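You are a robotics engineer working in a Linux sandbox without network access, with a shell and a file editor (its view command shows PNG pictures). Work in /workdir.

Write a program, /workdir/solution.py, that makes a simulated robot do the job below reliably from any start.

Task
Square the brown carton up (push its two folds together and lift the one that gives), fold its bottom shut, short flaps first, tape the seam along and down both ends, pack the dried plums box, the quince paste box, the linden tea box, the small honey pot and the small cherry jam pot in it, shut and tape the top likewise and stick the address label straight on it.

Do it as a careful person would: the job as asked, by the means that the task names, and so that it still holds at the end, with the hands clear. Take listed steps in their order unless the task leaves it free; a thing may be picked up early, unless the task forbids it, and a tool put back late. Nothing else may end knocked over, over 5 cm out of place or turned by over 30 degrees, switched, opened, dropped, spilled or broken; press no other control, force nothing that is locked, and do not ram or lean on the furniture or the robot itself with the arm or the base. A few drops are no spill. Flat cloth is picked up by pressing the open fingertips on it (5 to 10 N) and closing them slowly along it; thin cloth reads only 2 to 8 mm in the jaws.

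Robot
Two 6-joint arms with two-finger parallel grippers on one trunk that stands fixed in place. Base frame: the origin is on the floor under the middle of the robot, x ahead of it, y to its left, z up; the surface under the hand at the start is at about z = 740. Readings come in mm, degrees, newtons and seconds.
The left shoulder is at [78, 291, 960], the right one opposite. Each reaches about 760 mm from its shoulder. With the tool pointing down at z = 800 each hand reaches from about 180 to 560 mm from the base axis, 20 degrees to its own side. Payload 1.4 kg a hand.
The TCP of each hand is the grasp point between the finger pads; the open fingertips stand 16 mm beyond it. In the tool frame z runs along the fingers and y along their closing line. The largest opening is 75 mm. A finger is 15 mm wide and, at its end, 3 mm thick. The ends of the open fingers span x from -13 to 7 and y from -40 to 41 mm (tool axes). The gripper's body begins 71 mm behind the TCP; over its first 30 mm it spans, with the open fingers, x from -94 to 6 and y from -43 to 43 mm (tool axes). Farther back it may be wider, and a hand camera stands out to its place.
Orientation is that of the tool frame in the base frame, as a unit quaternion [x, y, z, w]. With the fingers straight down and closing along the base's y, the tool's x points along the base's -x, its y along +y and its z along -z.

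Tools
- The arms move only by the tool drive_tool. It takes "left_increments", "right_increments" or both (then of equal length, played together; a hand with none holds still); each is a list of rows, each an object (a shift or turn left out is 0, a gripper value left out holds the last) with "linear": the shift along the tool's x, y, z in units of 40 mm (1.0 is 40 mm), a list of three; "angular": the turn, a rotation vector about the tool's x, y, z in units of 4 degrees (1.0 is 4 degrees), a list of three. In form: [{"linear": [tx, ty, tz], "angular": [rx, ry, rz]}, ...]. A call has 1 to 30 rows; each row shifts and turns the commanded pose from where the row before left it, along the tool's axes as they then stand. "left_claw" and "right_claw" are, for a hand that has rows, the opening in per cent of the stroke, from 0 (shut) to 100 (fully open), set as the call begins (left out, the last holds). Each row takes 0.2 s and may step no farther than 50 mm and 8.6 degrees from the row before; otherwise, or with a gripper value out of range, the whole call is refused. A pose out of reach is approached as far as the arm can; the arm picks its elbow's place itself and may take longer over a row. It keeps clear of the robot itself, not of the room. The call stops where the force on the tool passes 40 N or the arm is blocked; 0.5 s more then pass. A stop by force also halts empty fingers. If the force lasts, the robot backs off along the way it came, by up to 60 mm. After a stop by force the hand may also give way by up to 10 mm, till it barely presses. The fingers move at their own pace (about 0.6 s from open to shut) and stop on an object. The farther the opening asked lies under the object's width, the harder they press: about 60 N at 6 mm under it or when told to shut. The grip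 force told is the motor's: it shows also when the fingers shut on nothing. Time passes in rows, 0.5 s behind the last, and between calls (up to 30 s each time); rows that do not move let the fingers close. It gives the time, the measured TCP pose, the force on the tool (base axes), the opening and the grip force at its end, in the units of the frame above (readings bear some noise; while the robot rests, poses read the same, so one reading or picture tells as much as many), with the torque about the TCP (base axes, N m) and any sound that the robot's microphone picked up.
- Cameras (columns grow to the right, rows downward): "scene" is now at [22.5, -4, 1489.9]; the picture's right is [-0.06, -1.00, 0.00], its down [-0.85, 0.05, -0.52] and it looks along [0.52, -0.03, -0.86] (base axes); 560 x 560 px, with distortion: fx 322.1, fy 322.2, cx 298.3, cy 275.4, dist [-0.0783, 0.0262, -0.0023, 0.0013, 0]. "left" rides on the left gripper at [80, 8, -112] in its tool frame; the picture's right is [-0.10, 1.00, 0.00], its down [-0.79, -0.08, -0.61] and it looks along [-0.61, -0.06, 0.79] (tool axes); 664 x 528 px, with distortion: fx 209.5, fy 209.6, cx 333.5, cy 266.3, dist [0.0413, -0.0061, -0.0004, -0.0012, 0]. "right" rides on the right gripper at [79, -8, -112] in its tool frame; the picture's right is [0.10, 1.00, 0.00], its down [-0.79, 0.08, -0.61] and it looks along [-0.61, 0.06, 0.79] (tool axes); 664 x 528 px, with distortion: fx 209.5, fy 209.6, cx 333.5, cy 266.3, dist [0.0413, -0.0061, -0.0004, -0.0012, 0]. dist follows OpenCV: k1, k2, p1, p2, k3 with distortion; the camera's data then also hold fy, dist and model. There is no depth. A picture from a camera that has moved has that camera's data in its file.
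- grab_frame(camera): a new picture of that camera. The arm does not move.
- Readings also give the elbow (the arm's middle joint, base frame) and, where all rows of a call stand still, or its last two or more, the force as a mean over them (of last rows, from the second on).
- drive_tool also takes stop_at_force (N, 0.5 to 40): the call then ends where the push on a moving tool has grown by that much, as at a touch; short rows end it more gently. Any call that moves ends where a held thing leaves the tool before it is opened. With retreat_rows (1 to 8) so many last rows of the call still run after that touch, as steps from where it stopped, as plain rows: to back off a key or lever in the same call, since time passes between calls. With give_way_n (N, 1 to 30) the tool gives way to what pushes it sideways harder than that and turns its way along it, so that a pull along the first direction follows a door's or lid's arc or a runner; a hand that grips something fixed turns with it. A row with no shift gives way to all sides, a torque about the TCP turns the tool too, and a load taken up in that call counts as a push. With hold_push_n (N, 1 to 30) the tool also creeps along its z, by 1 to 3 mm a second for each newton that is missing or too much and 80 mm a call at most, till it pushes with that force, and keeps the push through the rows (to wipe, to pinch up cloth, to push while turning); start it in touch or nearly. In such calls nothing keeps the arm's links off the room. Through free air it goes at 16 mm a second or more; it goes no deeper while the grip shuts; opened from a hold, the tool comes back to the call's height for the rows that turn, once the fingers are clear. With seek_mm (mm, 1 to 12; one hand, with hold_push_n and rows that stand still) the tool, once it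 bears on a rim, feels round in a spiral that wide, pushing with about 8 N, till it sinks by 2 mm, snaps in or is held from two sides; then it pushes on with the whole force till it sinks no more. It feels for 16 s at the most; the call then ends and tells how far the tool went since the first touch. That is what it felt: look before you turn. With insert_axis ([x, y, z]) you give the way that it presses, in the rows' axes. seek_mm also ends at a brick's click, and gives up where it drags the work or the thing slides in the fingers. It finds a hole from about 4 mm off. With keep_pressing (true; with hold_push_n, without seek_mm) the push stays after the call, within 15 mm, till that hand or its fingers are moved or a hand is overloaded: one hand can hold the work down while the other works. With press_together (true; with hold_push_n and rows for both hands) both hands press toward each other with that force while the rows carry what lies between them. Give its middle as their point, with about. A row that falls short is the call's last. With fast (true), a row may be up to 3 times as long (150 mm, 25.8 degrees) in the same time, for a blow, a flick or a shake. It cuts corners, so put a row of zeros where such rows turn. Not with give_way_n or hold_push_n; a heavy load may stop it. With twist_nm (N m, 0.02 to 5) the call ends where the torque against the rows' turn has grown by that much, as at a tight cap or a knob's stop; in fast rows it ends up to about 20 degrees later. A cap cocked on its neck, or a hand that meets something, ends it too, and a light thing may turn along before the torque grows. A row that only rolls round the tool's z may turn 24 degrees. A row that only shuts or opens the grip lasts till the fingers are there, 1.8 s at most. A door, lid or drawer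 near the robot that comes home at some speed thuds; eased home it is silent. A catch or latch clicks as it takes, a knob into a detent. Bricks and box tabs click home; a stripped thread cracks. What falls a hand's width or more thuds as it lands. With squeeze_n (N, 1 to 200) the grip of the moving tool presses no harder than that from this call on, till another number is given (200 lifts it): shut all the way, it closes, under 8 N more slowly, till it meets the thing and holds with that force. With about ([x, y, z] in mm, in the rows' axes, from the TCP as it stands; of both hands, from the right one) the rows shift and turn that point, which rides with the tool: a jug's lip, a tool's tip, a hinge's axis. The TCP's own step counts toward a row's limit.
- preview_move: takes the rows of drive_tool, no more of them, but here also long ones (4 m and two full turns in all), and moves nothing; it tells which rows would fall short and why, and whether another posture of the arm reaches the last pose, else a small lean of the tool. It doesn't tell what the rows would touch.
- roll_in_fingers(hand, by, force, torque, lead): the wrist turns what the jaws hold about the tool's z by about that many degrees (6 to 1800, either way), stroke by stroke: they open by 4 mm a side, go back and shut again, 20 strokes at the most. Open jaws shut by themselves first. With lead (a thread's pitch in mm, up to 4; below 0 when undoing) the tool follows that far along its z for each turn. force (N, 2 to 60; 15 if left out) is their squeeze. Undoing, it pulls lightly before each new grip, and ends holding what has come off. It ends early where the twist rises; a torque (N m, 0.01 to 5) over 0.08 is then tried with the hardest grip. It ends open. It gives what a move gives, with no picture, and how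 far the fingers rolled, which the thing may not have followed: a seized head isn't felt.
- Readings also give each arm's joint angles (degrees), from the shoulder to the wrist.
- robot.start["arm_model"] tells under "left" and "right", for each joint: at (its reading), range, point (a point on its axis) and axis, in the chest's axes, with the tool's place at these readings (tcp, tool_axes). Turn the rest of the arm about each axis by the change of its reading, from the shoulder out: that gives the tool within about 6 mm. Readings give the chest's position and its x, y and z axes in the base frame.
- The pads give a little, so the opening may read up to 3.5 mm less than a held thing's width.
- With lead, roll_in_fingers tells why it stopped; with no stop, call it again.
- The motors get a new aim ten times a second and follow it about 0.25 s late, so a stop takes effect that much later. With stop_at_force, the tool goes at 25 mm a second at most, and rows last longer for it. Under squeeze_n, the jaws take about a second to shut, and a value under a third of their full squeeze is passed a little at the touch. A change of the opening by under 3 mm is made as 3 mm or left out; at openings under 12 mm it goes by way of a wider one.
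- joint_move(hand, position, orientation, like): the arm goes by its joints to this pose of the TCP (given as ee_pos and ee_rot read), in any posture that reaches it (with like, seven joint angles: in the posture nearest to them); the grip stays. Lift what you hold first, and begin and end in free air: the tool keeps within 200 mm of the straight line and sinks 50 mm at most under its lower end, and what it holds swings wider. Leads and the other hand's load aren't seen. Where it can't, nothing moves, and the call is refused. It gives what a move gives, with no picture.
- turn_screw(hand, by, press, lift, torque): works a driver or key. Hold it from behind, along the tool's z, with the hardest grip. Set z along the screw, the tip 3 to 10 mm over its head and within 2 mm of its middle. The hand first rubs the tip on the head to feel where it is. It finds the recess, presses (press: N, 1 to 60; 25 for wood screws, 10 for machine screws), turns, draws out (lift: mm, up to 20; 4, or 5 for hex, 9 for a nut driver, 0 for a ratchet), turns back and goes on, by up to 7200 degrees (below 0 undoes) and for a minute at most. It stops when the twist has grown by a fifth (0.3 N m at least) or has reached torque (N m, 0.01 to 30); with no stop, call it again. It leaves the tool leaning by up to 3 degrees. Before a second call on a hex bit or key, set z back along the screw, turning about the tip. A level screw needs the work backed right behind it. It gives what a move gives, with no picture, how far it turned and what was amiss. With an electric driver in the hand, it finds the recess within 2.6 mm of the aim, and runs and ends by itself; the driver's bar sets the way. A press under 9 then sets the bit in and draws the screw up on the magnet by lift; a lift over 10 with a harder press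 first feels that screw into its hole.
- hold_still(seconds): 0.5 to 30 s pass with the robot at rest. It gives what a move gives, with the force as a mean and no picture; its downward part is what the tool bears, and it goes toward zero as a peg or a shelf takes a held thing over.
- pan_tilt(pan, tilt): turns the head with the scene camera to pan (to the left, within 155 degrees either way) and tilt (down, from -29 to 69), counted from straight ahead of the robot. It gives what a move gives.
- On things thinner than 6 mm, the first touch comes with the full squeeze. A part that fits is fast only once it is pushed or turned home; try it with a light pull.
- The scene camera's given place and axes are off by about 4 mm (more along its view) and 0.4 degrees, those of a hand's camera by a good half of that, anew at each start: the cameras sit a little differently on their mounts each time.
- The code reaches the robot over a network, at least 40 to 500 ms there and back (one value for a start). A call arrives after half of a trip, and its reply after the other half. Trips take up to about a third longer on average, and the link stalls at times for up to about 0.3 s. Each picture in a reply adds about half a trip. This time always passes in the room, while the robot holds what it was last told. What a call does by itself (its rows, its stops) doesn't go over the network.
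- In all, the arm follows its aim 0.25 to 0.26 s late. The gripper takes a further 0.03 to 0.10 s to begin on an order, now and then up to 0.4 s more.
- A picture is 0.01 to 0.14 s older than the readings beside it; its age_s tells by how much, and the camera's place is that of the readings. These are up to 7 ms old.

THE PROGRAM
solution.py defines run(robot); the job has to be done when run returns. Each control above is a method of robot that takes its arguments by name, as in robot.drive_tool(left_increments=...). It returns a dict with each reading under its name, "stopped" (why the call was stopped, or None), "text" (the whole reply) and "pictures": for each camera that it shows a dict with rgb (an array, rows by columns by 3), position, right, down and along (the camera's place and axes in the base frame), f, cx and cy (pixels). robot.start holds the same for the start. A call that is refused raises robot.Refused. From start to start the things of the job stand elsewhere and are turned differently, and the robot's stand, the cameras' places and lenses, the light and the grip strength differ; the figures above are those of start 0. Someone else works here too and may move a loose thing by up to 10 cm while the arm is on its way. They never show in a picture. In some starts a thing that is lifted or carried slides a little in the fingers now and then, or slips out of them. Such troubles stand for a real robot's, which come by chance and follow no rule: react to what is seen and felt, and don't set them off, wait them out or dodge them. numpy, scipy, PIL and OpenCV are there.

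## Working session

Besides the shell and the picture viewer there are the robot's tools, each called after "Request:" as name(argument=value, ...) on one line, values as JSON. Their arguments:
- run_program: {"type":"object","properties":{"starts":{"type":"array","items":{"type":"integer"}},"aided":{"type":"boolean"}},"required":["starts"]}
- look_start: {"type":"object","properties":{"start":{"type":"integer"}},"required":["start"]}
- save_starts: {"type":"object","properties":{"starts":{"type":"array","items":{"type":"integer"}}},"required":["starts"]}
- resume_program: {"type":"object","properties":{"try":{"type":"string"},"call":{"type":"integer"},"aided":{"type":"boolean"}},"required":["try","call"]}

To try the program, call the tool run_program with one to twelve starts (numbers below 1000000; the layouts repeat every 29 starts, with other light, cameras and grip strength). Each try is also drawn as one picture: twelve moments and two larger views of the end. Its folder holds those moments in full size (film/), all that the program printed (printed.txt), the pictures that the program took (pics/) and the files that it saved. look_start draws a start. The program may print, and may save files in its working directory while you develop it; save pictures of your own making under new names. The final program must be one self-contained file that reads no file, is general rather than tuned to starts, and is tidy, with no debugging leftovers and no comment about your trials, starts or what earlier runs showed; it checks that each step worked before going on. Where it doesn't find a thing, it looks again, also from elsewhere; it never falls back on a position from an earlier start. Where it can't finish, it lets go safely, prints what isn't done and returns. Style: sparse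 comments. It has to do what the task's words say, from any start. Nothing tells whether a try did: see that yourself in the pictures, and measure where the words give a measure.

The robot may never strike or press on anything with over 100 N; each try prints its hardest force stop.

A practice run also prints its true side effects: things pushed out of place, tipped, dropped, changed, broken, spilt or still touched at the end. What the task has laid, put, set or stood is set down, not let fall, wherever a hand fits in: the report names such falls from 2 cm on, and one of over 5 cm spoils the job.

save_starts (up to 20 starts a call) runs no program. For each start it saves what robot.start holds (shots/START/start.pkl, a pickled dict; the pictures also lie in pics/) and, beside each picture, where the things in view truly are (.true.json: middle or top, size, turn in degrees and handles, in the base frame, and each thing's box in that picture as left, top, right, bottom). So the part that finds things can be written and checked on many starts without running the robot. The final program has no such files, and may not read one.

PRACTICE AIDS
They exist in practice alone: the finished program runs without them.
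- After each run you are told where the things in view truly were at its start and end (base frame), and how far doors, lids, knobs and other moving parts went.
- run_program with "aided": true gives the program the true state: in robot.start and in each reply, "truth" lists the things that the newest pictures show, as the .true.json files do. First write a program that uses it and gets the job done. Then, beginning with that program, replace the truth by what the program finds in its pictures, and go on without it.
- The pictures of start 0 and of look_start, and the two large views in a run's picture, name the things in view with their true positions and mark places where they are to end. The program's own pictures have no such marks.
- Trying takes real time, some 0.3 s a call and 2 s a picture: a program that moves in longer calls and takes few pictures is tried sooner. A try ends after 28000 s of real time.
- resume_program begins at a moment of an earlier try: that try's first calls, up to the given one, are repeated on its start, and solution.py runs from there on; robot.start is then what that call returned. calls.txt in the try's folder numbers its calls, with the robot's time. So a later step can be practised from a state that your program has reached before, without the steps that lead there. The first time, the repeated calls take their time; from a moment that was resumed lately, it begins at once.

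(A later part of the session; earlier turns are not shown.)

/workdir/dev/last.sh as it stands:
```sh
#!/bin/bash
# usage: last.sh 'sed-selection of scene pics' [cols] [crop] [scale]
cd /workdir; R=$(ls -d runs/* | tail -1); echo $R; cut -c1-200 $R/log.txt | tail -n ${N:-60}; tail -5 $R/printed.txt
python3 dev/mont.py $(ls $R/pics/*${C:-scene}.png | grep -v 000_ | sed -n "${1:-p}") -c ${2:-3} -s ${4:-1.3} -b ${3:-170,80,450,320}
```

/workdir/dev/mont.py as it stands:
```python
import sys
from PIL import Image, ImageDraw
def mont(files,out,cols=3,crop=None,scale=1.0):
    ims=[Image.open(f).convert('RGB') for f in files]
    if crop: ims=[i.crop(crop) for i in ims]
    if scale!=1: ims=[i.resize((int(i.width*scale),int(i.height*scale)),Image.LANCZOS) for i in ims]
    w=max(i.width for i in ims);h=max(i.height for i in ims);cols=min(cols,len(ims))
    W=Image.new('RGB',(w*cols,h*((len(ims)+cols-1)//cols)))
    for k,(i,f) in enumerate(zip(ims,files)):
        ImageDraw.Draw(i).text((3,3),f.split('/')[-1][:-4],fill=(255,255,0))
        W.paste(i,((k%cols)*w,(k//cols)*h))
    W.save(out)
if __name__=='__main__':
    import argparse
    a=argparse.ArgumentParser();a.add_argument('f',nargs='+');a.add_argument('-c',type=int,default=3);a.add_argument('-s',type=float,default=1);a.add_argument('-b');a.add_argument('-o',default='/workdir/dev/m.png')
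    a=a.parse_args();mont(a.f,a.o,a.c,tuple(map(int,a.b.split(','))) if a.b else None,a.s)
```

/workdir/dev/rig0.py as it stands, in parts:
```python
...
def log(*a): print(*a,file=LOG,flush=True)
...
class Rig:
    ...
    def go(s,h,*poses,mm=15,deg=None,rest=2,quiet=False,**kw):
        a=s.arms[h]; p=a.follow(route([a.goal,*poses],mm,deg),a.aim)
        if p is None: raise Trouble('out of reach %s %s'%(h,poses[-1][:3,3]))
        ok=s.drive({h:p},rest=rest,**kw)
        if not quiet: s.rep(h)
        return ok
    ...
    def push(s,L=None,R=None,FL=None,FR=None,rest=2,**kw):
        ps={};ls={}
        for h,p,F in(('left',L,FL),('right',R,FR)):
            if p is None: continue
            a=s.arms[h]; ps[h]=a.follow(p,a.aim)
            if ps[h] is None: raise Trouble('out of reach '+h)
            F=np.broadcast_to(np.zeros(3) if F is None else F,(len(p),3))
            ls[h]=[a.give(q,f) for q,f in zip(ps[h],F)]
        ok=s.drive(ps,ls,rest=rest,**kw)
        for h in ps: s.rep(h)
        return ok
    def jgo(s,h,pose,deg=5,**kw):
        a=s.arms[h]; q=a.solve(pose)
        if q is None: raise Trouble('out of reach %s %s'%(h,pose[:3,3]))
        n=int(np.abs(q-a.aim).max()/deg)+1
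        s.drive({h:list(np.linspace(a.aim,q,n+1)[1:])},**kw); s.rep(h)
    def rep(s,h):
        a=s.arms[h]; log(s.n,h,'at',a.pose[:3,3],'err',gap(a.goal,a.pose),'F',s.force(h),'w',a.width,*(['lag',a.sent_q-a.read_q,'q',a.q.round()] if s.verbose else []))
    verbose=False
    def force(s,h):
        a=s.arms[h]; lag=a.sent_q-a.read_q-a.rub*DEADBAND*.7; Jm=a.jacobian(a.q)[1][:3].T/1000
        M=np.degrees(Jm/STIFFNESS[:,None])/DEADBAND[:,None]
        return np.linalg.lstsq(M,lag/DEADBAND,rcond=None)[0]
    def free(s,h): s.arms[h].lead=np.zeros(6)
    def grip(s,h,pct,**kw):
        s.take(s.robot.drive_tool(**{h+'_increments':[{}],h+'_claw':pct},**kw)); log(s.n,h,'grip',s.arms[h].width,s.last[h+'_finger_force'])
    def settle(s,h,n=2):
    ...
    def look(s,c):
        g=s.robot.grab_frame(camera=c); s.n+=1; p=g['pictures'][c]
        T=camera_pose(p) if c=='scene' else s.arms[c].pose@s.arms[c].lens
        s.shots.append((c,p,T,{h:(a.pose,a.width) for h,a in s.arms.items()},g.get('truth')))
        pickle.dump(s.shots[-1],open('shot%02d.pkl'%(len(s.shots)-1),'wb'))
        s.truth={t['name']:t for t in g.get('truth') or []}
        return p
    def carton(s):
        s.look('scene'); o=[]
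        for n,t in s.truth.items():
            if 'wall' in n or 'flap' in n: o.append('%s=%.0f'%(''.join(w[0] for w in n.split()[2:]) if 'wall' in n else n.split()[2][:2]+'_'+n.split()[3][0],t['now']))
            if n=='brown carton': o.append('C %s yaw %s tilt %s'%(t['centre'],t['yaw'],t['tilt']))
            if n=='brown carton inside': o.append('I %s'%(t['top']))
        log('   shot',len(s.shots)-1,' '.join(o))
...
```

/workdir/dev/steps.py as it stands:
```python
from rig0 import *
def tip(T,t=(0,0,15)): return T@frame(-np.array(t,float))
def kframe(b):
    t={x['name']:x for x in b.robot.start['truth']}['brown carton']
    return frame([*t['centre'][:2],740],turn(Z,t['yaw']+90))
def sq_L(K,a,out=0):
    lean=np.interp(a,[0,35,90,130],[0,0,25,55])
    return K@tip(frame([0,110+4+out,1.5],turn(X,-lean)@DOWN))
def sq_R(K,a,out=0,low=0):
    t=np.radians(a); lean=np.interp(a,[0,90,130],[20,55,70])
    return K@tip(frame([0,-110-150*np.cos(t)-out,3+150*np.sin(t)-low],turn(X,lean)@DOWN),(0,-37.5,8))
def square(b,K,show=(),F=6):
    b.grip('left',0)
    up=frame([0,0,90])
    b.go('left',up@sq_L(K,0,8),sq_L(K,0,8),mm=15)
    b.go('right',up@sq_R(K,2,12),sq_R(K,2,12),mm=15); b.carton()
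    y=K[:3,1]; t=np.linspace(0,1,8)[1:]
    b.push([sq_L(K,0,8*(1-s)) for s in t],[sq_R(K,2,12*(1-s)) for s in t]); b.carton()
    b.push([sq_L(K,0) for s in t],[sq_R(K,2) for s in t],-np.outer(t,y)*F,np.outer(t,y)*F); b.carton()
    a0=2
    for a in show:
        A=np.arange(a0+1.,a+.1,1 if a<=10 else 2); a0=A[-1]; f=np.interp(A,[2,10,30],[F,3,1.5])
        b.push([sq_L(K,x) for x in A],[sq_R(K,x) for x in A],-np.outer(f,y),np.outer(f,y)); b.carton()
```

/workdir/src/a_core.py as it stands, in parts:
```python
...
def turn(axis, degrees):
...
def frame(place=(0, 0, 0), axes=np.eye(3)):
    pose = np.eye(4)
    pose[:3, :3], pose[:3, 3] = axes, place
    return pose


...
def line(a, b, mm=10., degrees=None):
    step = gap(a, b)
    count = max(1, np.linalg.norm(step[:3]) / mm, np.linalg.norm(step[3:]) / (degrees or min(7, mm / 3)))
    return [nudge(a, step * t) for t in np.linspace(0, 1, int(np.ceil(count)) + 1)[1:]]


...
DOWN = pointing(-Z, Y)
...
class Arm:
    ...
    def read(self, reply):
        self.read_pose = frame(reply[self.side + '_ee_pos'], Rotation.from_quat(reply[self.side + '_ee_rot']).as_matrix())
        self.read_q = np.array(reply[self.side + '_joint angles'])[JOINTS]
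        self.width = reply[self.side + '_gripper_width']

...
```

Request:
run_program(starts=[6], aided=true)

```text
start 6: the program ran to its end; ended at 56 s after 23 calls; force stops 0; side effects: sk parcel left is still touched; picture: runs/012_start6/film.png
truly, at the start (base frame, mm): brown carton middle [463.0, 11.0, 742.0], turned -97.0 degrees; dried plums box middle [415.0, 216.0, 758.0], turned 133.0 degrees; brown carton inside top [419.0, 16.0, 818.0], turned -97.0 degrees; quince paste box middle [590.0, 430.0, 754.0], turned 40.0 degrees; linden tea box middle [691.0, 184.0, 760.0], turned 124.0 degrees; small honey pot middle [400.0, -522.0, 761.0], turned 72.0 degrees; small cherry jam pot middle [490.0, -545.0, 761.0], turned 7.0 degrees; address label middle [524.0, 295.0, 815.0], turned -102.0 degrees; red tape gun middle [520.0, -357.0, 769.0], turned 13.0 degrees; brown carton right bottom flap middle [355.0, -162.0, 744.0], turned to -0.0 degrees (shut 90.0, open 0.0); brown carton right wall middle [440.0, -173.0, 744.0], turned to 2.0 degrees (shut 90.0, open 0.0); label feeder middle [550.0, 290.0, 777.0], turned -102.0 degrees; brown carton right top flap middle [524.0, -184.0, 744.0], turned to -0.0 degrees (shut 90.0, open 0.0); brown carton back bottom flap middle [356.0, -127.0, 751.0], turned to 0.0 degrees (shut 90.0, open 0.0); brown carton back wall middle [444.0, -138.0, 751.0], turned to 178.0 degrees (shut 90.0, open 0.0)
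truly, at the end (base frame, mm): brown carton middle [465.0, 36.0, 742.0], turned -97.0 degrees; dried plums box middle [407.0, 316.0, 758.0], turned 132.0 degrees; brown carton inside top [420.0, 42.0, 818.0], turned -97.0 degrees; quince paste box middle [590.0, 430.0, 754.0], turned 40.0 degrees; linden tea box middle [691.0, 184.0, 760.0], turned 124.0 degrees; small honey pot middle [400.0, -522.0, 761.0], turned 72.0 degrees; small cherry jam pot middle [490.0, -545.0, 761.0], turned 7.0 degrees; address label middle [524.0, 295.0, 815.0], turned -102.0 degrees; brown carton left wall middle [469.0, 71.0, 748.0], turned to 2.0 degrees (shut 90.0, open 0.0); brown carton left top flap middle [553.0, 61.0, 748.0], turned to 0.0 degrees (shut 90.0, open 0.0); brown carton left bottom flap middle [385.0, 81.0, 748.0], turned to 0.0 degrees (shut 90.0, open 0.0); brown carton front top flap middle [553.0, 25.0, 742.0], turned to 0.0 degrees (shut 90.0, open 0.0); brown carton front bottom flap middle [376.0, 47.0, 742.0], turned to 0.0 degrees (shut 90.0, open 0.0); label feeder middle [550.0, 290.0, 777.0], turned -102.0 degrees; brown carton right wall middle [442.0, -148.0, 744.0], turned to 2.0 degrees (shut 90.0, open 0.0); brown carton back wall middle [446.0, -113.0, 751.0], turned to 178.0 degrees (shut 90.0, open 0.0)
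truly, parts that move: brown carton right bottom flap turns from 90 (shut) to 0 (open) degrees: -0 at the start, -0 to -0 on the way, -0 at the end; brown carton right wall turns from 90 (shut) to 0 (open) degrees: 2 at the start, 2 to 2 on the way, 2 at the end; brown carton right top flap turns from 90 (shut) to 0 (open) degrees: -0 at the start, -0 to -0 on the way, -0 at the end; brown carton back bottom flap turns from 90 (shut) to 0 (open) degrees: 0 at the start, 0 to 0 on the way, 0 at the end; brown carton back wall turns from 90 (shut) to 0 (open) degrees: 178 at the start, 178 to 178 on the way, 178 at the end; brown carton left bottom flap turns from 90 (shut) to 0 (open) degrees: 0 at the start, 0 to 0 on the way, 0 at the end; brown carton left wall turns from 90 (shut) to 0 (open) degrees: 2 at the start, 2 to 2 on the way, 2 at the end; brown carton front bottom flap turns from 90 (shut) to 0 (open) degrees: 0 at the start, 0 to 0 on the way, 0 at the end
```

```bash
cd /workdir && dev/last.sh 'p' 4 1.2 2>&1 >/dev/null; dev/last.sh 'p' 4 170,80,450,320 1.2
```

```text
Traceback (most recent call last):
  File "/workdir/dev/mont.py", line 16, in <module>
    a=a.parse_args();mont(a.f,a.o,a.c,tuple(map(int,a.b.split(','))) if a.b else None,a.s)
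                                      ~~~~~^^^^^^^^^^^^^^^^^^^^^^^^^
ValueError: invalid literal for int() with base 10: '1.2'
runs/012_start6
1 left grip 0.0 40.5
3 left at [478.  129.1 757.3] err [ 0.2 -3.   0.8 -0.4 -0.2  0.2] F [-0.   0.3 -1.1] w 0.0
4 right at [ 432.8 -226.3  769.2] err [-1.   0.6  0.2  0.   0.2  0.1] F [ 0.2 -0.1  0.1] w 75.0
   shot 0 C [463.0, 11.0, 742.0] yaw -97.0 tilt 0 I [419.0, 16.0, 818.0] rw=2 lw=2 bw=178 ri_t=-0 ri_b=-0 le_t=0 le_b=0 ba_t=0
6 left at [477.2 124.  760.1] err [ 0.3 -0.1  3.6 -0.4 -0.2  0.1] F [-0.4 -0.4 -1.1] w 0.0
6 right at [ 435.5 -218.1  769.1] err [ 0.2 -3.1  0.1 -0.4 -0.1 -0.2] F [ 0.   1.2 -1.2] w 75.0
   shot 1 C [463.0, 11.0, 742.0] yaw -97.0 tilt 0 I [419.0, 16.0, 818.0] rw=2 lw=2 bw=178 ri_t=-0 ri_b=-0 le_t=0 le_b=0 ba_t=0
8 left at [473.3  89.6 765.2] err [ -3.6 -34.5   8.7  -5.9   0.4  -0.4] F [ 0.6 -0.4 -2.2] w 0.0
8 right at [ 439.  -193.5  775.9] err [ 3.7 21.5  6.9  4.2 -0.8  0.5] F [0.2 1.  0.4] w 75.0
   shot 2 C [464.0, 34.0, 742.0] yaw -97.0 tilt 0 I [420.0, 39.0, 818.0] lw=2 rw=2 le_t=0 bw=178 le_b=0 ri_t=-0 fr_t=0 ri_b=-0
10 left at [474.1  92.2 762.9] err [ -2.8 -32.    6.4  -5.8   0.1  -0.1] F [ 0.3  0.7 -1.9] w 0.0
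10 right at [ 433.2 -196.3  782.2] err [-2.1 18.5  1.9  3.6  0.7  0.7] F [ 0.6 -0.8  2.4] w 75.0
   shot 3 C [465.0, 36.0, 742.0] yaw -97.0 tilt 0 I [420.0, 41.0, 818.0] lw=2 rw=2 le_t=0 bw=178 le_b=0 fr_t=0 ri_b=-0 ri_t=-0
12 left at [476.6  98.4 762.5] err [ -0.3 -25.7   6.   -4.7  -0.2   0.2] F [ 0.1  1.1 -2. ] w 0.0
12 right at [ 436.1 -200.5  793.8] err [ 0.7 13.5  2.3  2.3  0.1  0.5] F [ 0.5 -1.2  2.6] w 75.0
   shot 4 C [465.0, 36.0, 742.0] yaw -97.0 tilt 0 I [420.0, 41.0, 818.0] lw=2 rw=2 le_t=0 le_b=0 bw=178 fr_t=0 ri_t=-0 ri_b=-0
14 left at [476.4 105.5 762.2] err [ -0.5 -18.6   5.7  -3.5   0.1   0.5] F [ 0.2  1.2 -2.2] w 0.0
14 right at [ 435.  -194.2  839.8] err [-2.   6.5 -2.3  1.1  0.7  0.2] F [ 0.2 -0.9  2.1] w 75.0
   shot 5 C [465.0, 36.0, 742.0] yaw -97.0 tilt 0 I [420.0, 41.0, 818.0] lw=2 le_t=0 le_b=0 rw=2 fr_t=0 fr_b=0 bw=178 ri_t=-0
16 left at [477.6 111.3 763.4] err [  0.4 -15.8   7.1  -3.3  -0.1  -0.2] F [ 0.3  1.2 -1.4] w 0.0
16 right at [ 442.2 -147.6  902.2] err [-0.9  3.5 -2.3  0.8 -0.1  0.5] F [-0.2  0.5  0.7] w 75.0
   shot 6 C [465.0, 36.0, 742.0] yaw -97.0 tilt 0 I [420.0, 41.0, 818.0] lw=2 le_t=0 le_b=0 fr_t=0 fr_b=0 bw=178 rw=2 ri_t=-0
18 left at [479.7 124.3 763.6] err [ 2.1 -6.   8.4 -1.1 -0.6 -0. ] F [-0.  -0.6 -1.4] w 0.0
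18 right at [449.5 -82.1 927.8] err [-1.6  3.6 -0.4  0.5 -0.1  0.5] F [-0.2  0.2  0.3] w 75.0
   shot 7 C [465.0, 36.0, 742.0] yaw -97.0 tilt 0 I [420.0, 42.0, 818.0] lw=2 le_t=0 le_b=0 fr_t=0 fr_b=0 bw=178 rw=2
20 right at [ 449.4 -185.2  929.1] err [-1.7  0.4  0.9 -0.2  0.3  0.2] F [ 0.4 -0.6  0.7] w 75.0
   shot 8 C [465.0, 36.0, 742.0] yaw -97.0 tilt 0 I [420.0, 42.0, 818.0] lw=2 le_t=0 le_b=0 fr_t=0 fr_b=0 rw=2 bw=178
   shot 9 C [465.0, 36.0, 742.0] yaw -97.0 tilt 0 I [420.0, 42.0, 818.0] lw=2 le_t=0 le_b=0 fr_t=0 fr_b=0 rw=2 bw=178
```

```bash
cd /workdir && python3 - <<'E'
s=open('dev/steps.py').read()
i=s.index('def square')
s=s[:i]+'''def square(b,K,show=(),F=6):
    b.grip('left',0)
    up=frame([0,0,90]); D=-Z*5
    b.go('left',up@sq_L(K,0,5),sq_L(K,0,5),mm=15)
    b.push(L=[sq_L(K,0,5)]*3,FL=np.outer([.4,.7,1],D))
    b.go('right',up@sq_R(K,2,12),sq_R(K,2,12),mm=15); b.look('right'); b.look('left')
    K=K@frame([0,5,0])
    y=K[:3,1]; t=np.linspace(0,1,8)[1:]
    b.push(R=[sq_R(K,2,17*(1-s)) for s in t]); b.carton()
    b.push([sq_L(K,0) for s in t],[sq_R(K,2) for s in t],D-np.outer(t,y)*F*.8,np.outer(t,y)*F); b.carton()
    a0=2
    for a in show:
        A=np.arange(a0+1.,a+.1,1 if a<=10 else 2); a0=A[-1]; f=np.interp(A,[2,10,30],[F,3,1.5])
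        b.push([sq_L(K,x) for x in A],[sq_R(K,x) for x in A],D-np.outer(f,y)*.8,np.outer(f,y)); b.carton()
'''
open('dev/steps.py','w').write(s)
E
```

```text
(no output)
```

Request:
run_program(starts=[6], aided=true)

```text
start 6: the program ran to its end; ended at 58 s after 25 calls; force stops 0; side effects: sk parcel right is still touched; picture: runs/013_start6/film.png
truly, at the start (base frame, mm): brown carton middle [463.0, 11.0, 742.0], turned -97.0 degrees; dried plums box middle [415.0, 216.0, 758.0], turned 133.0 degrees; brown carton inside top [419.0, 16.0, 818.0], turned -97.0 degrees; quince paste box middle [590.0, 430.0, 754.0], turned 40.0 degrees; linden tea box middle [691.0, 184.0, 760.0], turned 124.0 degrees; small honey pot middle [400.0, -522.0, 761.0], turned 72.0 degrees; small cherry jam pot middle [490.0, -545.0, 761.0], turned 7.0 degrees; address label middle [524.0, 295.0, 815.0], turned -102.0 degrees; red tape gun middle [520.0, -357.0, 769.0], turned 13.0 degrees; brown carton right bottom flap middle [355.0, -162.0, 744.0], turned to -0.0 degrees (shut 90.0, open 0.0); brown carton right wall middle [440.0, -173.0, 744.0], turned to 2.0 degrees (shut 90.0, open 0.0); label feeder middle [550.0, 290.0, 777.0], turned -102.0 degrees; brown carton right top flap middle [524.0, -184.0, 744.0], turned to -0.0 degrees (shut 90.0, open 0.0); brown carton back bottom flap middle [356.0, -127.0, 751.0], turned to 0.0 degrees (shut 90.0, open 0.0); brown carton back wall middle [444.0, -138.0, 751.0], turned to 178.0 degrees (shut 90.0, open 0.0)
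truly, at the end (base frame, mm): brown carton middle [475.0, 34.0, 786.0], turned -93.0 degrees; dried plums box middle [415.0, 216.0, 758.0], turned 133.0 degrees; brown carton inside top [432.0, 67.0, 856.0], turned -93.0 degrees; linden tea box middle [691.0, 184.0, 760.0], turned 124.0 degrees; small honey pot middle [400.0, -522.0, 761.0], turned 72.0 degrees; small cherry jam pot middle [490.0, -545.0, 761.0], turned 7.0 degrees; address label middle [524.0, 295.0, 815.0], turned -102.0 degrees; brown carton right wall middle [467.0, -134.0, 863.0], turned to 2.0 degrees (shut 90.0, open 0.0); brown carton left wall middle [477.0, 69.0, 778.0], turned to 2.0 degrees (shut 90.0, open 0.0); brown carton right bottom flap middle [382.0, -130.0, 863.0], turned to -0.0 degrees (shut 90.0, open 0.0); brown carton back wall middle [468.0, -100.0, 855.0], turned to 178.0 degrees (shut 90.0, open 0.0); brown carton left top flap middle [561.0, 64.0, 778.0], turned to 0.0 degrees (shut 90.0, open 0.0); brown carton left bottom flap middle [392.0, 73.0, 778.0], turned to 0.0 degrees (shut 90.0, open 0.0); brown carton right top flap middle [551.0, -138.0, 863.0], turned to 0.3 degrees (shut 90.0, open 0.0); brown carton back bottom flap middle [380.0, -95.0, 855.0], turned to 0.0 degrees (shut 90.0, open 0.0); brown carton back top flap middle [557.0, -104.0, 855.0], turned to 0.0 degrees (shut 90.0, open 0.0)
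truly, parts that move: brown carton right bottom flap turns from 90 (shut) to 0 (open) degrees: -0 at the start, -0 to -0 on the way, -0 at the end; brown carton right wall turns from 90 (shut) to 0 (open) degrees: 2 at the start, 2 to 2 on the way, 2 at the end; brown carton right top flap turns from 90 (shut) to 0 (open) degrees: -0 at the start, -0 to 0.3 on the way, 0.3 at the end; brown carton back bottom flap turns from 90 (shut) to 0 (open) degrees: 0 at the start, 0 to 0 on the way, 0 at the end; brown carton back wall turns from 90 (shut) to 0 (open) degrees: 178 at the start, 178 to 178 on the way, 178 at the end; brown carton left bottom flap turns from 90 (shut) to 0 (open) degrees: 0 at the start, 0 to 0 on the way, 0 at the end; brown carton left wall turns from 90 (shut) to 0 (open) degrees: 2 at the start, 2 to 2 on the way, 2 at the end; brown carton front bottom flap turns from 90 (shut) to 0 (open) degrees: 0 at the start, 0 to 0 on the way, -0 at the end
```

```bash
cd /workdir && dev/last.sh 'p' 4 170,80,450,320 1.2
```

```text
runs/013_start6
1 left grip 0.0 40.5
3 left at [477.2 126.3 756.8] err [-0.3 -2.8  0.3 -0.5 -0.3 -0. ] F [-0.3  0.3 -0.5] w 0.0
4 left at [475.7 127.6 751.8] err [-1.8 -1.6 -4.7 -0.3  0.1  0.3] F [-0.2  0.3 -4. ] w 0.0
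5 right at [ 430.9 -226.6  769. ] err [-2.8  0.3 -0.   0.1  0.7 -0.1] F [ 0.4  0.2 -0.6] w 75.0
8 right at [ 434.1 -217.4  768.6] err [-1.8 -7.4 -0.4 -1.1  0.2 -0.4] F [ 0.1  2.4 -2. ] w 75.0
   shot 2 C [463.0, 11.0, 742.0] yaw -97.0 tilt 0 I [419.0, 16.0, 818.0] rw=2 lw=2 bw=178 ri_t=-0 ri_b=-0 le_t=0 le_b=0 ba_t=0 ba_b=0 fr_t=0 fr_b=0
10 left at [475.2 125.1 751.7] err [-2.3 -4.1 -4.8 -0.5  0.3  0.1] F [-0.6 -4.  -4.1] w 0.0
10 right at [ 436.7 -205.8  770.5] err [ 0.8  4.3  1.4  0.2 -0.5 -0. ] F [0.7 4.6 1.6] w 75.0
   shot 3 C [463.0, 17.0, 742.0] yaw -97.0 tilt 0 I [419.0, 22.0, 819.0] rw=2 lw=2 bw=178 ri_t=-0 ri_b=-0 le_t=0 le_b=0 ba_t=0 ba_b=0 fr_t=0 fr_b=0
12 left at [475.5 125.6 751.8] err [-2.  -3.6 -4.7 -0.5  0.3  0.2] F [-0.5 -3.  -4.2] w 0.0
12 right at [ 431.8 -206.5  775.4] err [-4.1  3.3 -4.9  0.1  1.   0. ] F [0.8 2.6 3.7] w 75.0
   shot 4 C [462.0, 17.0, 743.0] yaw -98.0 tilt 0 I [417.0, 24.0, 819.0] rw=2 lw=2 bw=178 ri_t=-0 ri_b=-0 le_t=0 le_b=0 ba_t=0 ba_b=0 fr_t=0 fr_b=0
14 left at [475.3 126.1 751.9] err [-2.2 -3.1 -4.6 -0.4  0.3  0.2] F [-0.3 -1.8 -4. ] w 0.0
14 right at [ 430.9 -207.3  785.2] err [-5.   1.8 -6.4 -0.4  1.3  0.2] F [0.9 1.4 4.3] w 75.0
   shot 5 C [461.0, 17.0, 745.0] yaw -98.0 tilt 2 I [417.0, 26.0, 822.0] rw=2 lw=2 bw=178 ri_t=-0 ri_b=-0 le_t=0 le_b=0 ba_t=0 ba_b=0 fr_t=0 fr_b=0
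16 left at [475.6 126.6 752. ] err [-1.9 -2.5 -4.5 -0.4  0.3  0.2] F [-0.2 -0.9 -4.1] w 0.0
16 right at [ 433.4 -205.5  831.9] err [ -4.1  -9.8 -10.2  -2.9   1.4  -0.6] F [0.9 3.  3.5] w 75.0
   shot 6 C [462.0, 18.0, 759.0] yaw -98.0 tilt 9 I [419.0, 35.0, 834.0] rw=2 lw=2 bw=178 ri_t=-0 ri_b=-0 le_t=0 le_b=0 ba_t=0 ba_b=0 fr_t=0 fr_b=0
18 left at [478.2 136.8 753.8] err [ 0.4  4.7 -2.4  1.1  0.1  1.1] F [-0.1 -1.8 -4.3] w 0.0
18 right at [ 449.  -185.2  887.9] err [  5.3 -39.1 -16.5  -9.   -0.5  -3.4] F [ 0.7 11.7  1.5] w 75.0
   shot 7 C [468.0, 29.0, 775.0] yaw -96.0 tilt 17 I [426.0, 56.0, 848.0] rw=2 lw=2 bw=178 ri_t=-0 le_t=0 ri_b=-0 le_b=0 ba_t=0
20 left at [479.5 147.6 754. ] err [ 1.3 12.3 -1.1  2.6 -0.   1. ] F [-0.1 -3.6 -5.7] w 0.0
20 right at [454.  -93.9 934.1] err [  2.3 -13.1   5.9  -0.8   0.2  -1.5] F [ 1.8  8.3 -2.5] w 75.0
   shot 8 C [475.0, 47.0, 801.0] yaw -93.0 tilt 32 I [433.0, 90.0, 866.0] rw=2 bw=178 lw=2 ri_b=-0 ba_b=0 ri_t=-0 ba_t=0 le_t=0 le_b=0 fr_t=-0 fr_b=-0
22 right at [ 451.  -181.7  925.9] err [-0.7 -1.  -2.3 -0.8  0.2 -0.2] F [-0.1 -0.5  1.2] w 75.0
   shot 9 C [475.0, 34.0, 786.0] yaw -93.0 tilt 24 I [432.0, 67.0, 856.0] rw=2 lw=2 ri_b=-0 bw=178 le_t=0 le_b=0 ri_t=0 ba_b=0 ba_t=0
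   shot 10 C [475.0, 34.0, 786.0] yaw -93.0 tilt 24 I [432.0, 67.0, 856.0] rw=2 lw=2 ri_b=-0 bw=178 le_t=0 le_b=0 ri_t=0 ba_b=0 ba_t=0
```

```bash
cd /workdir && cat > solution.py <<'E'
import sys; sys.path.insert(0,'/workdir/dev')
from steps import *
def run(robot):
    b=Rig(robot); K=kframe(b)
    b.grip('left',0)
    up=frame([0,0,90]); D=-Z*5
    b.go('left',up@sq_L(K,0,5),sq_L(K,0,5),mm=15)
    b.push(L=[sq_L(K,0,5)]*3,FL=np.outer([.4,.7,1],D))
    K=K@frame([0,0,-3])
    b.go('right',up@sq_R(K,2,12),sq_R(K,2,12),mm=15)
    K=K@frame([0,5,0])
    y=K[:3,1]; t=np.linspace(0,1,8)[1:]
    b.push(R=[sq_R(K,2,17*(1-s)) for s in t])
    b.push([sq_L(K,0) for s in t],[sq_R(K,2) for s in t],D-np.outer(t,y)*8,np.outer(t,y)*8); b.carton()
    b.push([sq_L(K,0) for s in t],[sq_R(K,2+6*s) for s in t],D-y*8,y*8+Z); b.carton()
    f0=8
    for f in (12,16,20,24,28,32):
        F=f0+(f-f0)*t; f0=f
        b.push([sq_L(K,0) for s in t],[sq_R(K,8) for s in t],D*1.3-np.outer(F,y),np.outer(F,y+Z*.05)+Z); b.carton()
        log(b.last['left_ft_force'],b.last['right_ft_force'])
        if b.truth['brown carton left wall']['now']>4: break
    else: return
    a0=8
    for a in (14,30,60,90):
        A=np.arange(a0+1.,a+.1,1 if a<=14 else 2); a0=A[-1]; F=np.interp(A,[8,14,30,60],[f*.6,f/4,3,1.5])
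        b.push([sq_L(K,x) for x in A],[sq_R(K,x) for x in A],D-np.outer(F,y),np.outer(F,y)); b.carton()
    b.push(R=line(b.right.goal,frame([0,-100,0])@b.right.goal,5)); b.carton()
    robot.hold_still(seconds=10); b.carton()
E
sed -i "s/if 'wall' in n or 'flap' in n: o.append/if (n.endswith('left wall') or n.endswith('right wall') or 'flap' in n and abs(t['now'])>1.5): o.append/" dev/rig0.py
```

```text
(no output)
```

Request:
run_program(starts=[6], aided=true)

```text
start 6: the program ran to its end; ended at 43 s after 22 calls; force stops 0; side effects: sk parcel right is still touched; sk parcel left is still touched; picture: runs/014_start6/film.png
truly, at the start (base frame, mm): brown carton middle [463.0, 11.0, 742.0], turned -97.0 degrees; dried plums box middle [415.0, 216.0, 758.0], turned 133.0 degrees; brown carton inside top [419.0, 16.0, 818.0], turned -97.0 degrees; quince paste box middle [590.0, 430.0, 754.0], turned 40.0 degrees; linden tea box middle [691.0, 184.0, 760.0], turned 124.0 degrees; small honey pot middle [400.0, -522.0, 761.0], turned 72.0 degrees; small cherry jam pot middle [490.0, -545.0, 761.0], turned 7.0 degrees; address label middle [524.0, 295.0, 815.0], turned -102.0 degrees; red tape gun middle [520.0, -357.0, 769.0], turned 13.0 degrees; brown carton right bottom flap middle [355.0, -162.0, 744.0], turned to -0.0 degrees (shut 90.0, open 0.0); brown carton right wall middle [440.0, -173.0, 744.0], turned to 2.0 degrees (shut 90.0, open 0.0); label feeder middle [550.0, 290.0, 777.0], turned -102.0 degrees; brown carton right top flap middle [524.0, -184.0, 744.0], turned to -0.0 degrees (shut 90.0, open 0.0); brown carton back bottom flap middle [356.0, -127.0, 751.0], turned to 0.0 degrees (shut 90.0, open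 0.0); brown carton back wall middle [444.0, -138.0, 751.0], turned to 178.0 degrees (shut 90.0, open 0.0)
truly, at the end (base frame, mm): brown carton middle [464.0, 17.0, 746.0], turned -97.0 degrees; dried plums box middle [415.0, 216.0, 758.0], turned 133.0 degrees; brown carton inside top [420.0, 25.0, 823.0], turned -97.0 degrees; quince paste box middle [590.0, 430.0, 754.0], turned 40.0 degrees; linden tea box middle [691.0, 184.0, 760.0], turned 124.0 degrees; address label middle [524.0, 295.0, 815.0], turned -102.0 degrees; brown carton right wall middle [441.0, -167.0, 756.0], turned to 2.0 degrees (shut 90.0, open 0.0); brown carton left wall middle [468.0, 52.0, 751.0], turned to 2.0 degrees (shut 90.0, open 0.0); brown carton back wall middle [445.0, -131.0, 761.0], turned to 178.0 degrees (shut 90.0, open 0.0); brown carton right top flap middle [525.0, -177.0, 756.0], turned to -0.0 degrees (shut 90.0, open 0.0); brown carton right bottom flap middle [357.0, -156.0, 756.0], turned to -0.0 degrees (shut 90.0, open 0.0); brown carton left top flap middle [552.0, 42.0, 751.0], turned to 0.0 degrees (shut 90.0, open 0.0); brown carton left bottom flap middle [383.0, 62.0, 751.0], turned to 0.0 degrees (shut 90.0, open 0.0); brown carton back top flap middle [534.0, -142.0, 761.0], turned to 0.0 degrees (shut 90.0, open 0.0); brown carton back bottom flap middle [357.0, -120.0, 761.0], turned to 0.0 degrees (shut 90.0, open 0.0); brown carton front top flap middle [552.0, 6.0, 746.0], turned to 0.0 degrees (shut 90.0, open 0.0)
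truly, parts that move: brown carton right bottom flap turns from 90 (shut) to 0 (open) degrees: -0 at the start, -0 to -0 on the way, -0 at the end; brown carton right wall turns from 90 (shut) to 0 (open) degrees: 2 at the start, 2 to 2 on the way, 2 at the end; brown carton right top flap turns from 90 (shut) to 0 (open) degrees: -0 at the start, -0 to -0 on the way, -0 at the end; brown carton back bottom flap turns from 90 (shut) to 0 (open) degrees: 0 at the start, 0 to 0 on the way, 0 at the end; brown carton back wall turns from 90 (shut) to 0 (open) degrees: 178 at the start, 178 to 178 on the way, 178 at the end; brown carton left bottom flap turns from 90 (shut) to 0 (open) degrees: 0 at the start, 0 to 0 on the way, 0 at the end; brown carton left wall turns from 90 (shut) to 0 (open) degrees: 2 at the start, 2 to 2 on the way, 2 at the end; brown carton front bottom flap turns from 90 (shut) to 0 (open) degrees: 0 at the start, 0 to 0 on the way, 0 at the end
```

```bash
cd /workdir && dev/last.sh 'p' 4 170,80,450,320 1.2
```

```text
runs/014_start6
1 left grip 0.0 40.5
3 left at [477.8 126.  757.1] err [ 0.3 -3.1  0.6 -0.3 -0.1  0.1] F [ 0.   0.2 -1.3] w 0.0
4 left at [476.1 127.5 751.9] err [-1.4 -1.7 -4.6 -0.3  0.3  0.3] F [-0.1  0.3 -4.2] w 0.0
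5 right at [ 430.7 -226.3  768.7] err [-3.1  0.6  2.7 -0.   0.8  0.2] F [ 0.9  0.3 -0.9] w 74.9
6 right at [ 432.8 -221.   767.7] err [ -3.1 -10.9   1.6  -1.9   0.8  -0.8] F [ 0.7  3.3 -2.6] w 75.0
7 left at [475.1 123.6 751.8] err [-2.4 -5.5 -1.7 -0.7  0.2  0.2] F [-0.9 -7.2 -5.1] w 0.0
7 right at [ 436.6 -205.   769.6] err [ 0.8  5.   3.6  0.  -0.1 -0.2] F [1.3 6.5 1.2] w 75.0
   shot 0 C [463.0, 17.0, 742.0] yaw -97.0 tilt 0 I [419.0, 22.0, 818.0] rw=2 lw=2
9 left at [475.1 123.6 751.9] err [-2.4 -5.5 -1.6 -0.7  0.3  0.2] F [-0.9 -7.2 -5.1] w 0.0
9 right at [ 435.  -205.7  780.8] err [-0.9  3.8 -2.2 -0.2  0.6 -0.5] F [1.1 6.  4.3] w 75.0
   shot 1 C [463.0, 17.0, 744.0] yaw -97.0 tilt 1 I [419.0, 24.0, 821.0] rw=2 lw=2
11 left at [474.6 122.4 751.7] err [-2.9 -6.7 -1.8 -1.   0.3  0.2] F [ -1.3 -10.9  -6.4] w 0.0
11 right at [ 436.1 -204.3  784.4] err [ 0.2  5.2  1.4  0.1  0.5 -0.3] F [1.8 9.9 4.2] w 75.0
   shot 2 C [463.0, 17.0, 745.0] yaw -97.0 tilt 2 I [419.0, 25.0, 822.0] rw=2 lw=2
[2.5, 10.5, 8.6] [1.2, -8.2, -3.3]
13 left at [474.1 120.6 751.9] err [-3.4 -8.6 -1.6 -1.2  0.4  0.2] F [ -1.7 -14.4  -6.4] w 0.0
13 right at [ 436.1 -203.3  785.2] err [ 0.2  6.2  2.2  0.3  0.4 -0.2] F [ 2.2 13.5  4.5] w 75.0
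   shot 3 C [463.0, 17.0, 745.0] yaw -97.0 tilt 2 I [419.0, 25.0, 822.0] rw=2 lw=2
[1.9, 14.1, 8.5] [-1.4, -11.8, -3.0]
15 left at [473.9 119.4 752.2] err [-3.6 -9.7 -1.3 -1.3  0.4  0.3] F [ -2.2 -18.1  -6.3] w 0.0
15 right at [ 436.4 -201.9  786. ] err [ 0.5  7.7  3.   0.5  0.3 -0.3] F [ 2.7 17.2  4.8] w 75.0
   shot 4 C [463.0, 17.0, 746.0] yaw -97.0 tilt 2 I [419.0, 25.0, 822.0] rw=2 lw=2
[7.2, 15.5, 8.5] [1.0, -15.0, -3.8]
17 left at [473.2 117.8 752.1] err [ -4.3 -11.3  -1.4  -1.5   0.4   0.5] F [ -2.7 -21.8  -6.1] w 0.0
17 right at [ 436.5 -200.9  787.2] err [ 0.6  8.6  4.3  0.7  0.3 -0.3] F [ 3.  20.7  5.2] w 75.0
   shot 5 C [463.0, 17.0, 746.0] yaw -97.0 tilt 2 I [419.0, 25.0, 822.0] rw=2 lw=2
[8.4, 19.2, 9.6] [-1.2, -18.7, -2.7]
19 left at [472.9 116.7 752.5] err [ -4.6 -12.4  -1.   -1.7   0.4   0.7] F [ -3.2 -25.6  -6.2] w 0.0
19 right at [ 437.  -199.3  787.7] err [ 1.1 10.2  4.8  0.9  0.3 -0.7] F [ 3.4 24.4  5.4] w 75.0
   shot 6 C [463.0, 17.0, 746.0] yaw -97.0 tilt 2 I [419.0, 25.0, 823.0] rw=2 lw=2
[0.4, 26.1, 9.1] [0.4, -23.4, -2.9]
21 left at [472.9 114.9 752.7] err [ -4.6 -14.2  -0.8  -1.9   0.4   0.8] F [ -3.7 -29.2  -6. ] w 0.0
21 right at [ 437.5 -198.3  788.7] err [ 1.6 11.3  5.8  1.   0.3 -0.7] F [ 3.8 28.   5.8] w 75.0
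   shot 7 C [463.0, 17.0, 746.0] yaw -97.0 tilt 2 I [420.0, 25.0, 823.0] rw=2 lw=2
[9.7, 27.0, 9.4] [-1.0, -25.3, -2.4]
```

```bash
cd /workdir && ls runs/013_start6/pics | head -20; python3 dev/mont.py $(ls runs/013_start6/pics/*right.png runs/013_start6/pics/*left.png | grep -v 000_) -c 2 -s 2.2 -b 170,150,500,400
```

```text
000_left.json
000_left.png
000_right.json
000_right.png
000_scene.json
000_scene.png
009_right.json
009_right.png
010_left.json
010_left.png
012_scene.json
012_scene.png
014_scene.json
014_scene.png
016_scene.json
016_scene.png
018_scene.json
018_scene.png
020_scene.json
020_scene.png
```

View /workdir/dev/m.png

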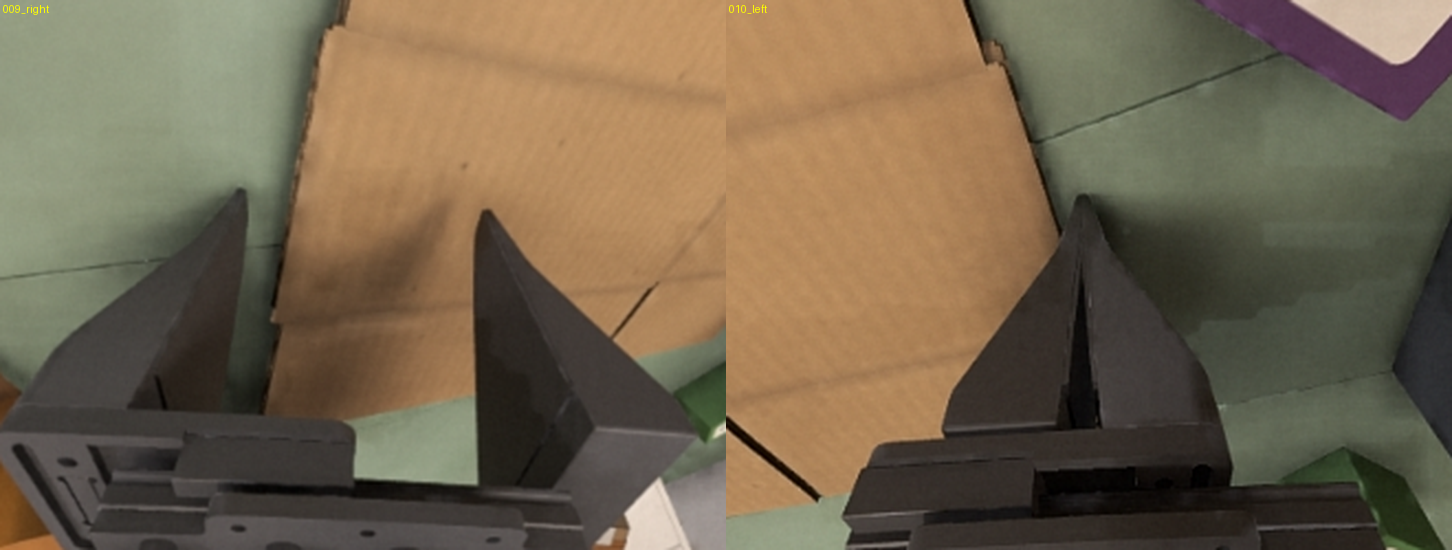

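View /workdir/runs/013_start6/film.png

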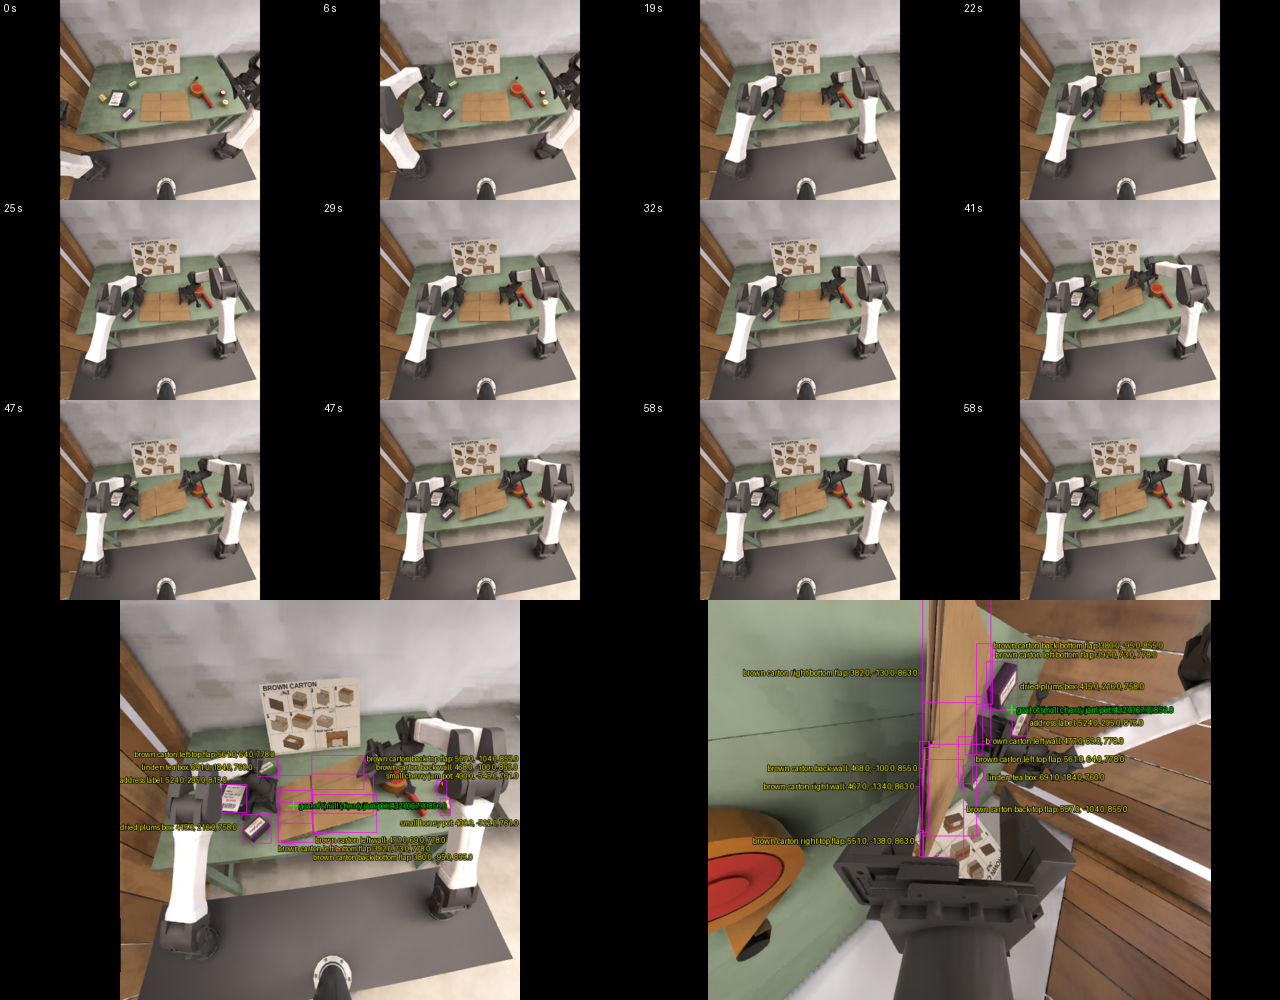

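```bash
cd /workdir && sed -i 's/        for h in ps: s.rep(h)\n        return ok/XX/' dev/rig0.py && python3 - <<'E'
s=open('/workdir/dev/rig0.py').read()
s=s.replace("        for h in ps: s.rep(h)\n","        for h in ps: s.quiet or s.rep(h)\n").replace("    verbose=False","    verbose=False; quiet=False").replace("if not quiet: s.rep(h)","if not(quiet or s.quiet): s.rep(h)")
open('/workdir/dev/rig0.py','w').write(s)
E
cat > solution.py <<'E'
import sys; sys.path.insert(0,'/workdir/dev')
from steps import *
def run(robot):
    b=Rig(robot); K=kframe(b); b.quiet=True
    b.grip('left',0); b.grip('right',0)
    up=frame([0,0,90]); D=-Z*4; first=True
    t=np.linspace(0,1,11)[1:]
    for ll,rl in((28,5),(17,17),(28,28),(28,17),(45,45),(17,5)):
        L=lambda out=0,z=0:K@tip(frame([-15,113+out,z-3],turn(X,-ll)@DOWN))
        R=lambda out=0,z=0:K@tip(frame([0,-263-out,z-1],turn(X,rl)@DOWN))
        y=K[:3,1]
        if first: b.go('left',up@L(6)); b.go('right',up@R(12)); first=False
        b.go('left',L(6,15),L(6,2)); b.go('right',R(12,15),R(12,2))
        b.push(L=[L(6)]*3,FL=np.outer([.4,.7,1],D))
        b.push([L(6-6*s) for s in t],[R(12-12*s) for s in t],D,0)
        log('lean',ll,rl)
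        for f0,f,z0,z in((0,15,0,0),(15,30,0,0),(30,30,0,8)):
            F=f0+(f-f0)*t
            b.push([L() for s in t],[R(0,z0+(z-z0)*s) for s in t],D-np.outer(F,y),np.outer(F,y)-Z*np.outer(F,[1])*.03); b.carton()
            if b.truth['brown carton left wall']['now']>4: b.rep('left'); b.rep('right'); return
        b.rep('left'); b.rep('right')
        F=30*(1-t)
        b.push([L() for s in t],[R(0,8-8*s) for s in t],D-np.outer(F,y),np.outer(F,y))
        b.push([L(12*s,15*s*s) for s in t],[R(15*s,15*s*s) for s in t]); b.look('scene')
        c=b.truth['brown carton']; K=frame([*c['centre'][:2],740],turn(Z,c['yaw']+90))
E
```

```text
(no output)
```

Request:
run_program(starts=[6], aided=true)

```text
start 6: the program ran to its end; ended at 169 s after 83 calls; force stops 0; side effects: none; picture: runs/015_start6/film.png
truly, at the start (base frame, mm): brown carton middle [463.0, 11.0, 742.0], turned -97.0 degrees; dried plums box middle [415.0, 216.0, 758.0], turned 133.0 degrees; brown carton inside top [419.0, 16.0, 818.0], turned -97.0 degrees; quince paste box middle [590.0, 430.0, 754.0], turned 40.0 degrees; linden tea box middle [691.0, 184.0, 760.0], turned 124.0 degrees; small honey pot middle [400.0, -522.0, 761.0], turned 72.0 degrees; small cherry jam pot middle [490.0, -545.0, 761.0], turned 7.0 degrees; address label middle [524.0, 295.0, 815.0], turned -102.0 degrees; red tape gun middle [520.0, -357.0, 769.0], turned 13.0 degrees; brown carton right bottom flap middle [355.0, -162.0, 744.0], turned to -0.0 degrees (shut 90.0, open 0.0); brown carton right wall middle [440.0, -173.0, 744.0], turned to 2.0 degrees (shut 90.0, open 0.0); label feeder middle [550.0, 290.0, 777.0], turned -102.0 degrees; brown carton right top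 flap middle [524.0, -184.0, 744.0], turned to -0.0 degrees (shut 90.0, open 0.0); brown carton back bottom flap middle [356.0, -127.0, 751.0], turned to 0.0 degrees (shut 90.0, open 0.0); brown carton back wall middle [444.0, -138.0, 751.0], turned to 178.0 degrees (shut 90.0, open 0.0)
truly, at the end (base frame, mm): brown carton middle [451.0, 41.0, 742.0], turned -78.0 degrees; dried plums box middle [398.0, 248.0, 758.0], turned 130.0 degrees; brown carton inside top [407.0, 32.0, 818.0], turned -78.0 degrees; quince paste box middle [590.0, 430.0, 754.0], turned 40.0 degrees; linden tea box middle [691.0, 184.0, 760.0], turned 124.0 degrees; small honey pot middle [400.0, -522.0, 761.0], turned 72.0 degrees; small cherry jam pot middle [490.0, -545.0, 761.0], turned 7.0 degrees; address label middle [524.0, 297.0, 815.0], turned -103.0 degrees; brown carton left wall middle [444.0, 75.0, 748.0], turned to 2.0 degrees (shut 90.0, open 0.0); brown carton right wall middle [489.0, -140.0, 744.0], turned to 2.0 degrees (shut 90.0, open 0.0); brown carton left bottom flap middle [361.0, 58.0, 748.0], turned to 0.0 degrees (shut 90.0, open 0.0); brown carton right bottom flap middle [406.0, -158.0, 744.0], turned to 0.1 degrees (shut 90.0, open 0.0); brown carton left top flap middle [527.0, 93.0, 748.0], turned to 0.0 degrees (shut 90.0, open 0.0); red tape gun middle [525.0, -381.0, 769.0], turned 8.0 degrees; brown carton back wall middle [482.0, -106.0, 751.0], turned to 178.0 degrees (shut 90.0, open 0.0); brown carton front bottom flap middle [364.0, 22.0, 742.0], turned to 0.1 degrees (shut 90.0, open 0.0)
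truly, parts that move: brown carton right bottom flap turns from 90 (shut) to 0 (open) degrees: -0 at the start, -0 to 0.1 on the way, 0.1 at the end; brown carton right wall turns from 90 (shut) to 0 (open) degrees: 2 at the start, 2 to 2.7 on the way, 2 at the end; brown carton right top flap turns from 90 (shut) to 0 (open) degrees: -0 at the start, -0 to -0 on the way, -0 at the end; brown carton back bottom flap turns from 90 (shut) to 0 (open) degrees: 0 at the start, 0 to 0 on the way, 0 at the end; brown carton back wall turns from 90 (shut) to 0 (open) degrees: 178 at the start, 177.3 to 178 on the way, 178 at the end; brown carton left bottom flap turns from 90 (shut) to 0 (open) degrees: 0 at the start, 0 to 0 on the way, 0 at the end; brown carton left wall turns from 90 (shut) to 0 (open) degrees: 2 at the start, 2 to 2.7 on the way, 2 at the end; brown carton front bottom flap turns from 90 (shut) to 0 (open) degrees: 0 at the start, 0 to 0.1 on the way, 0.1 at the end
```

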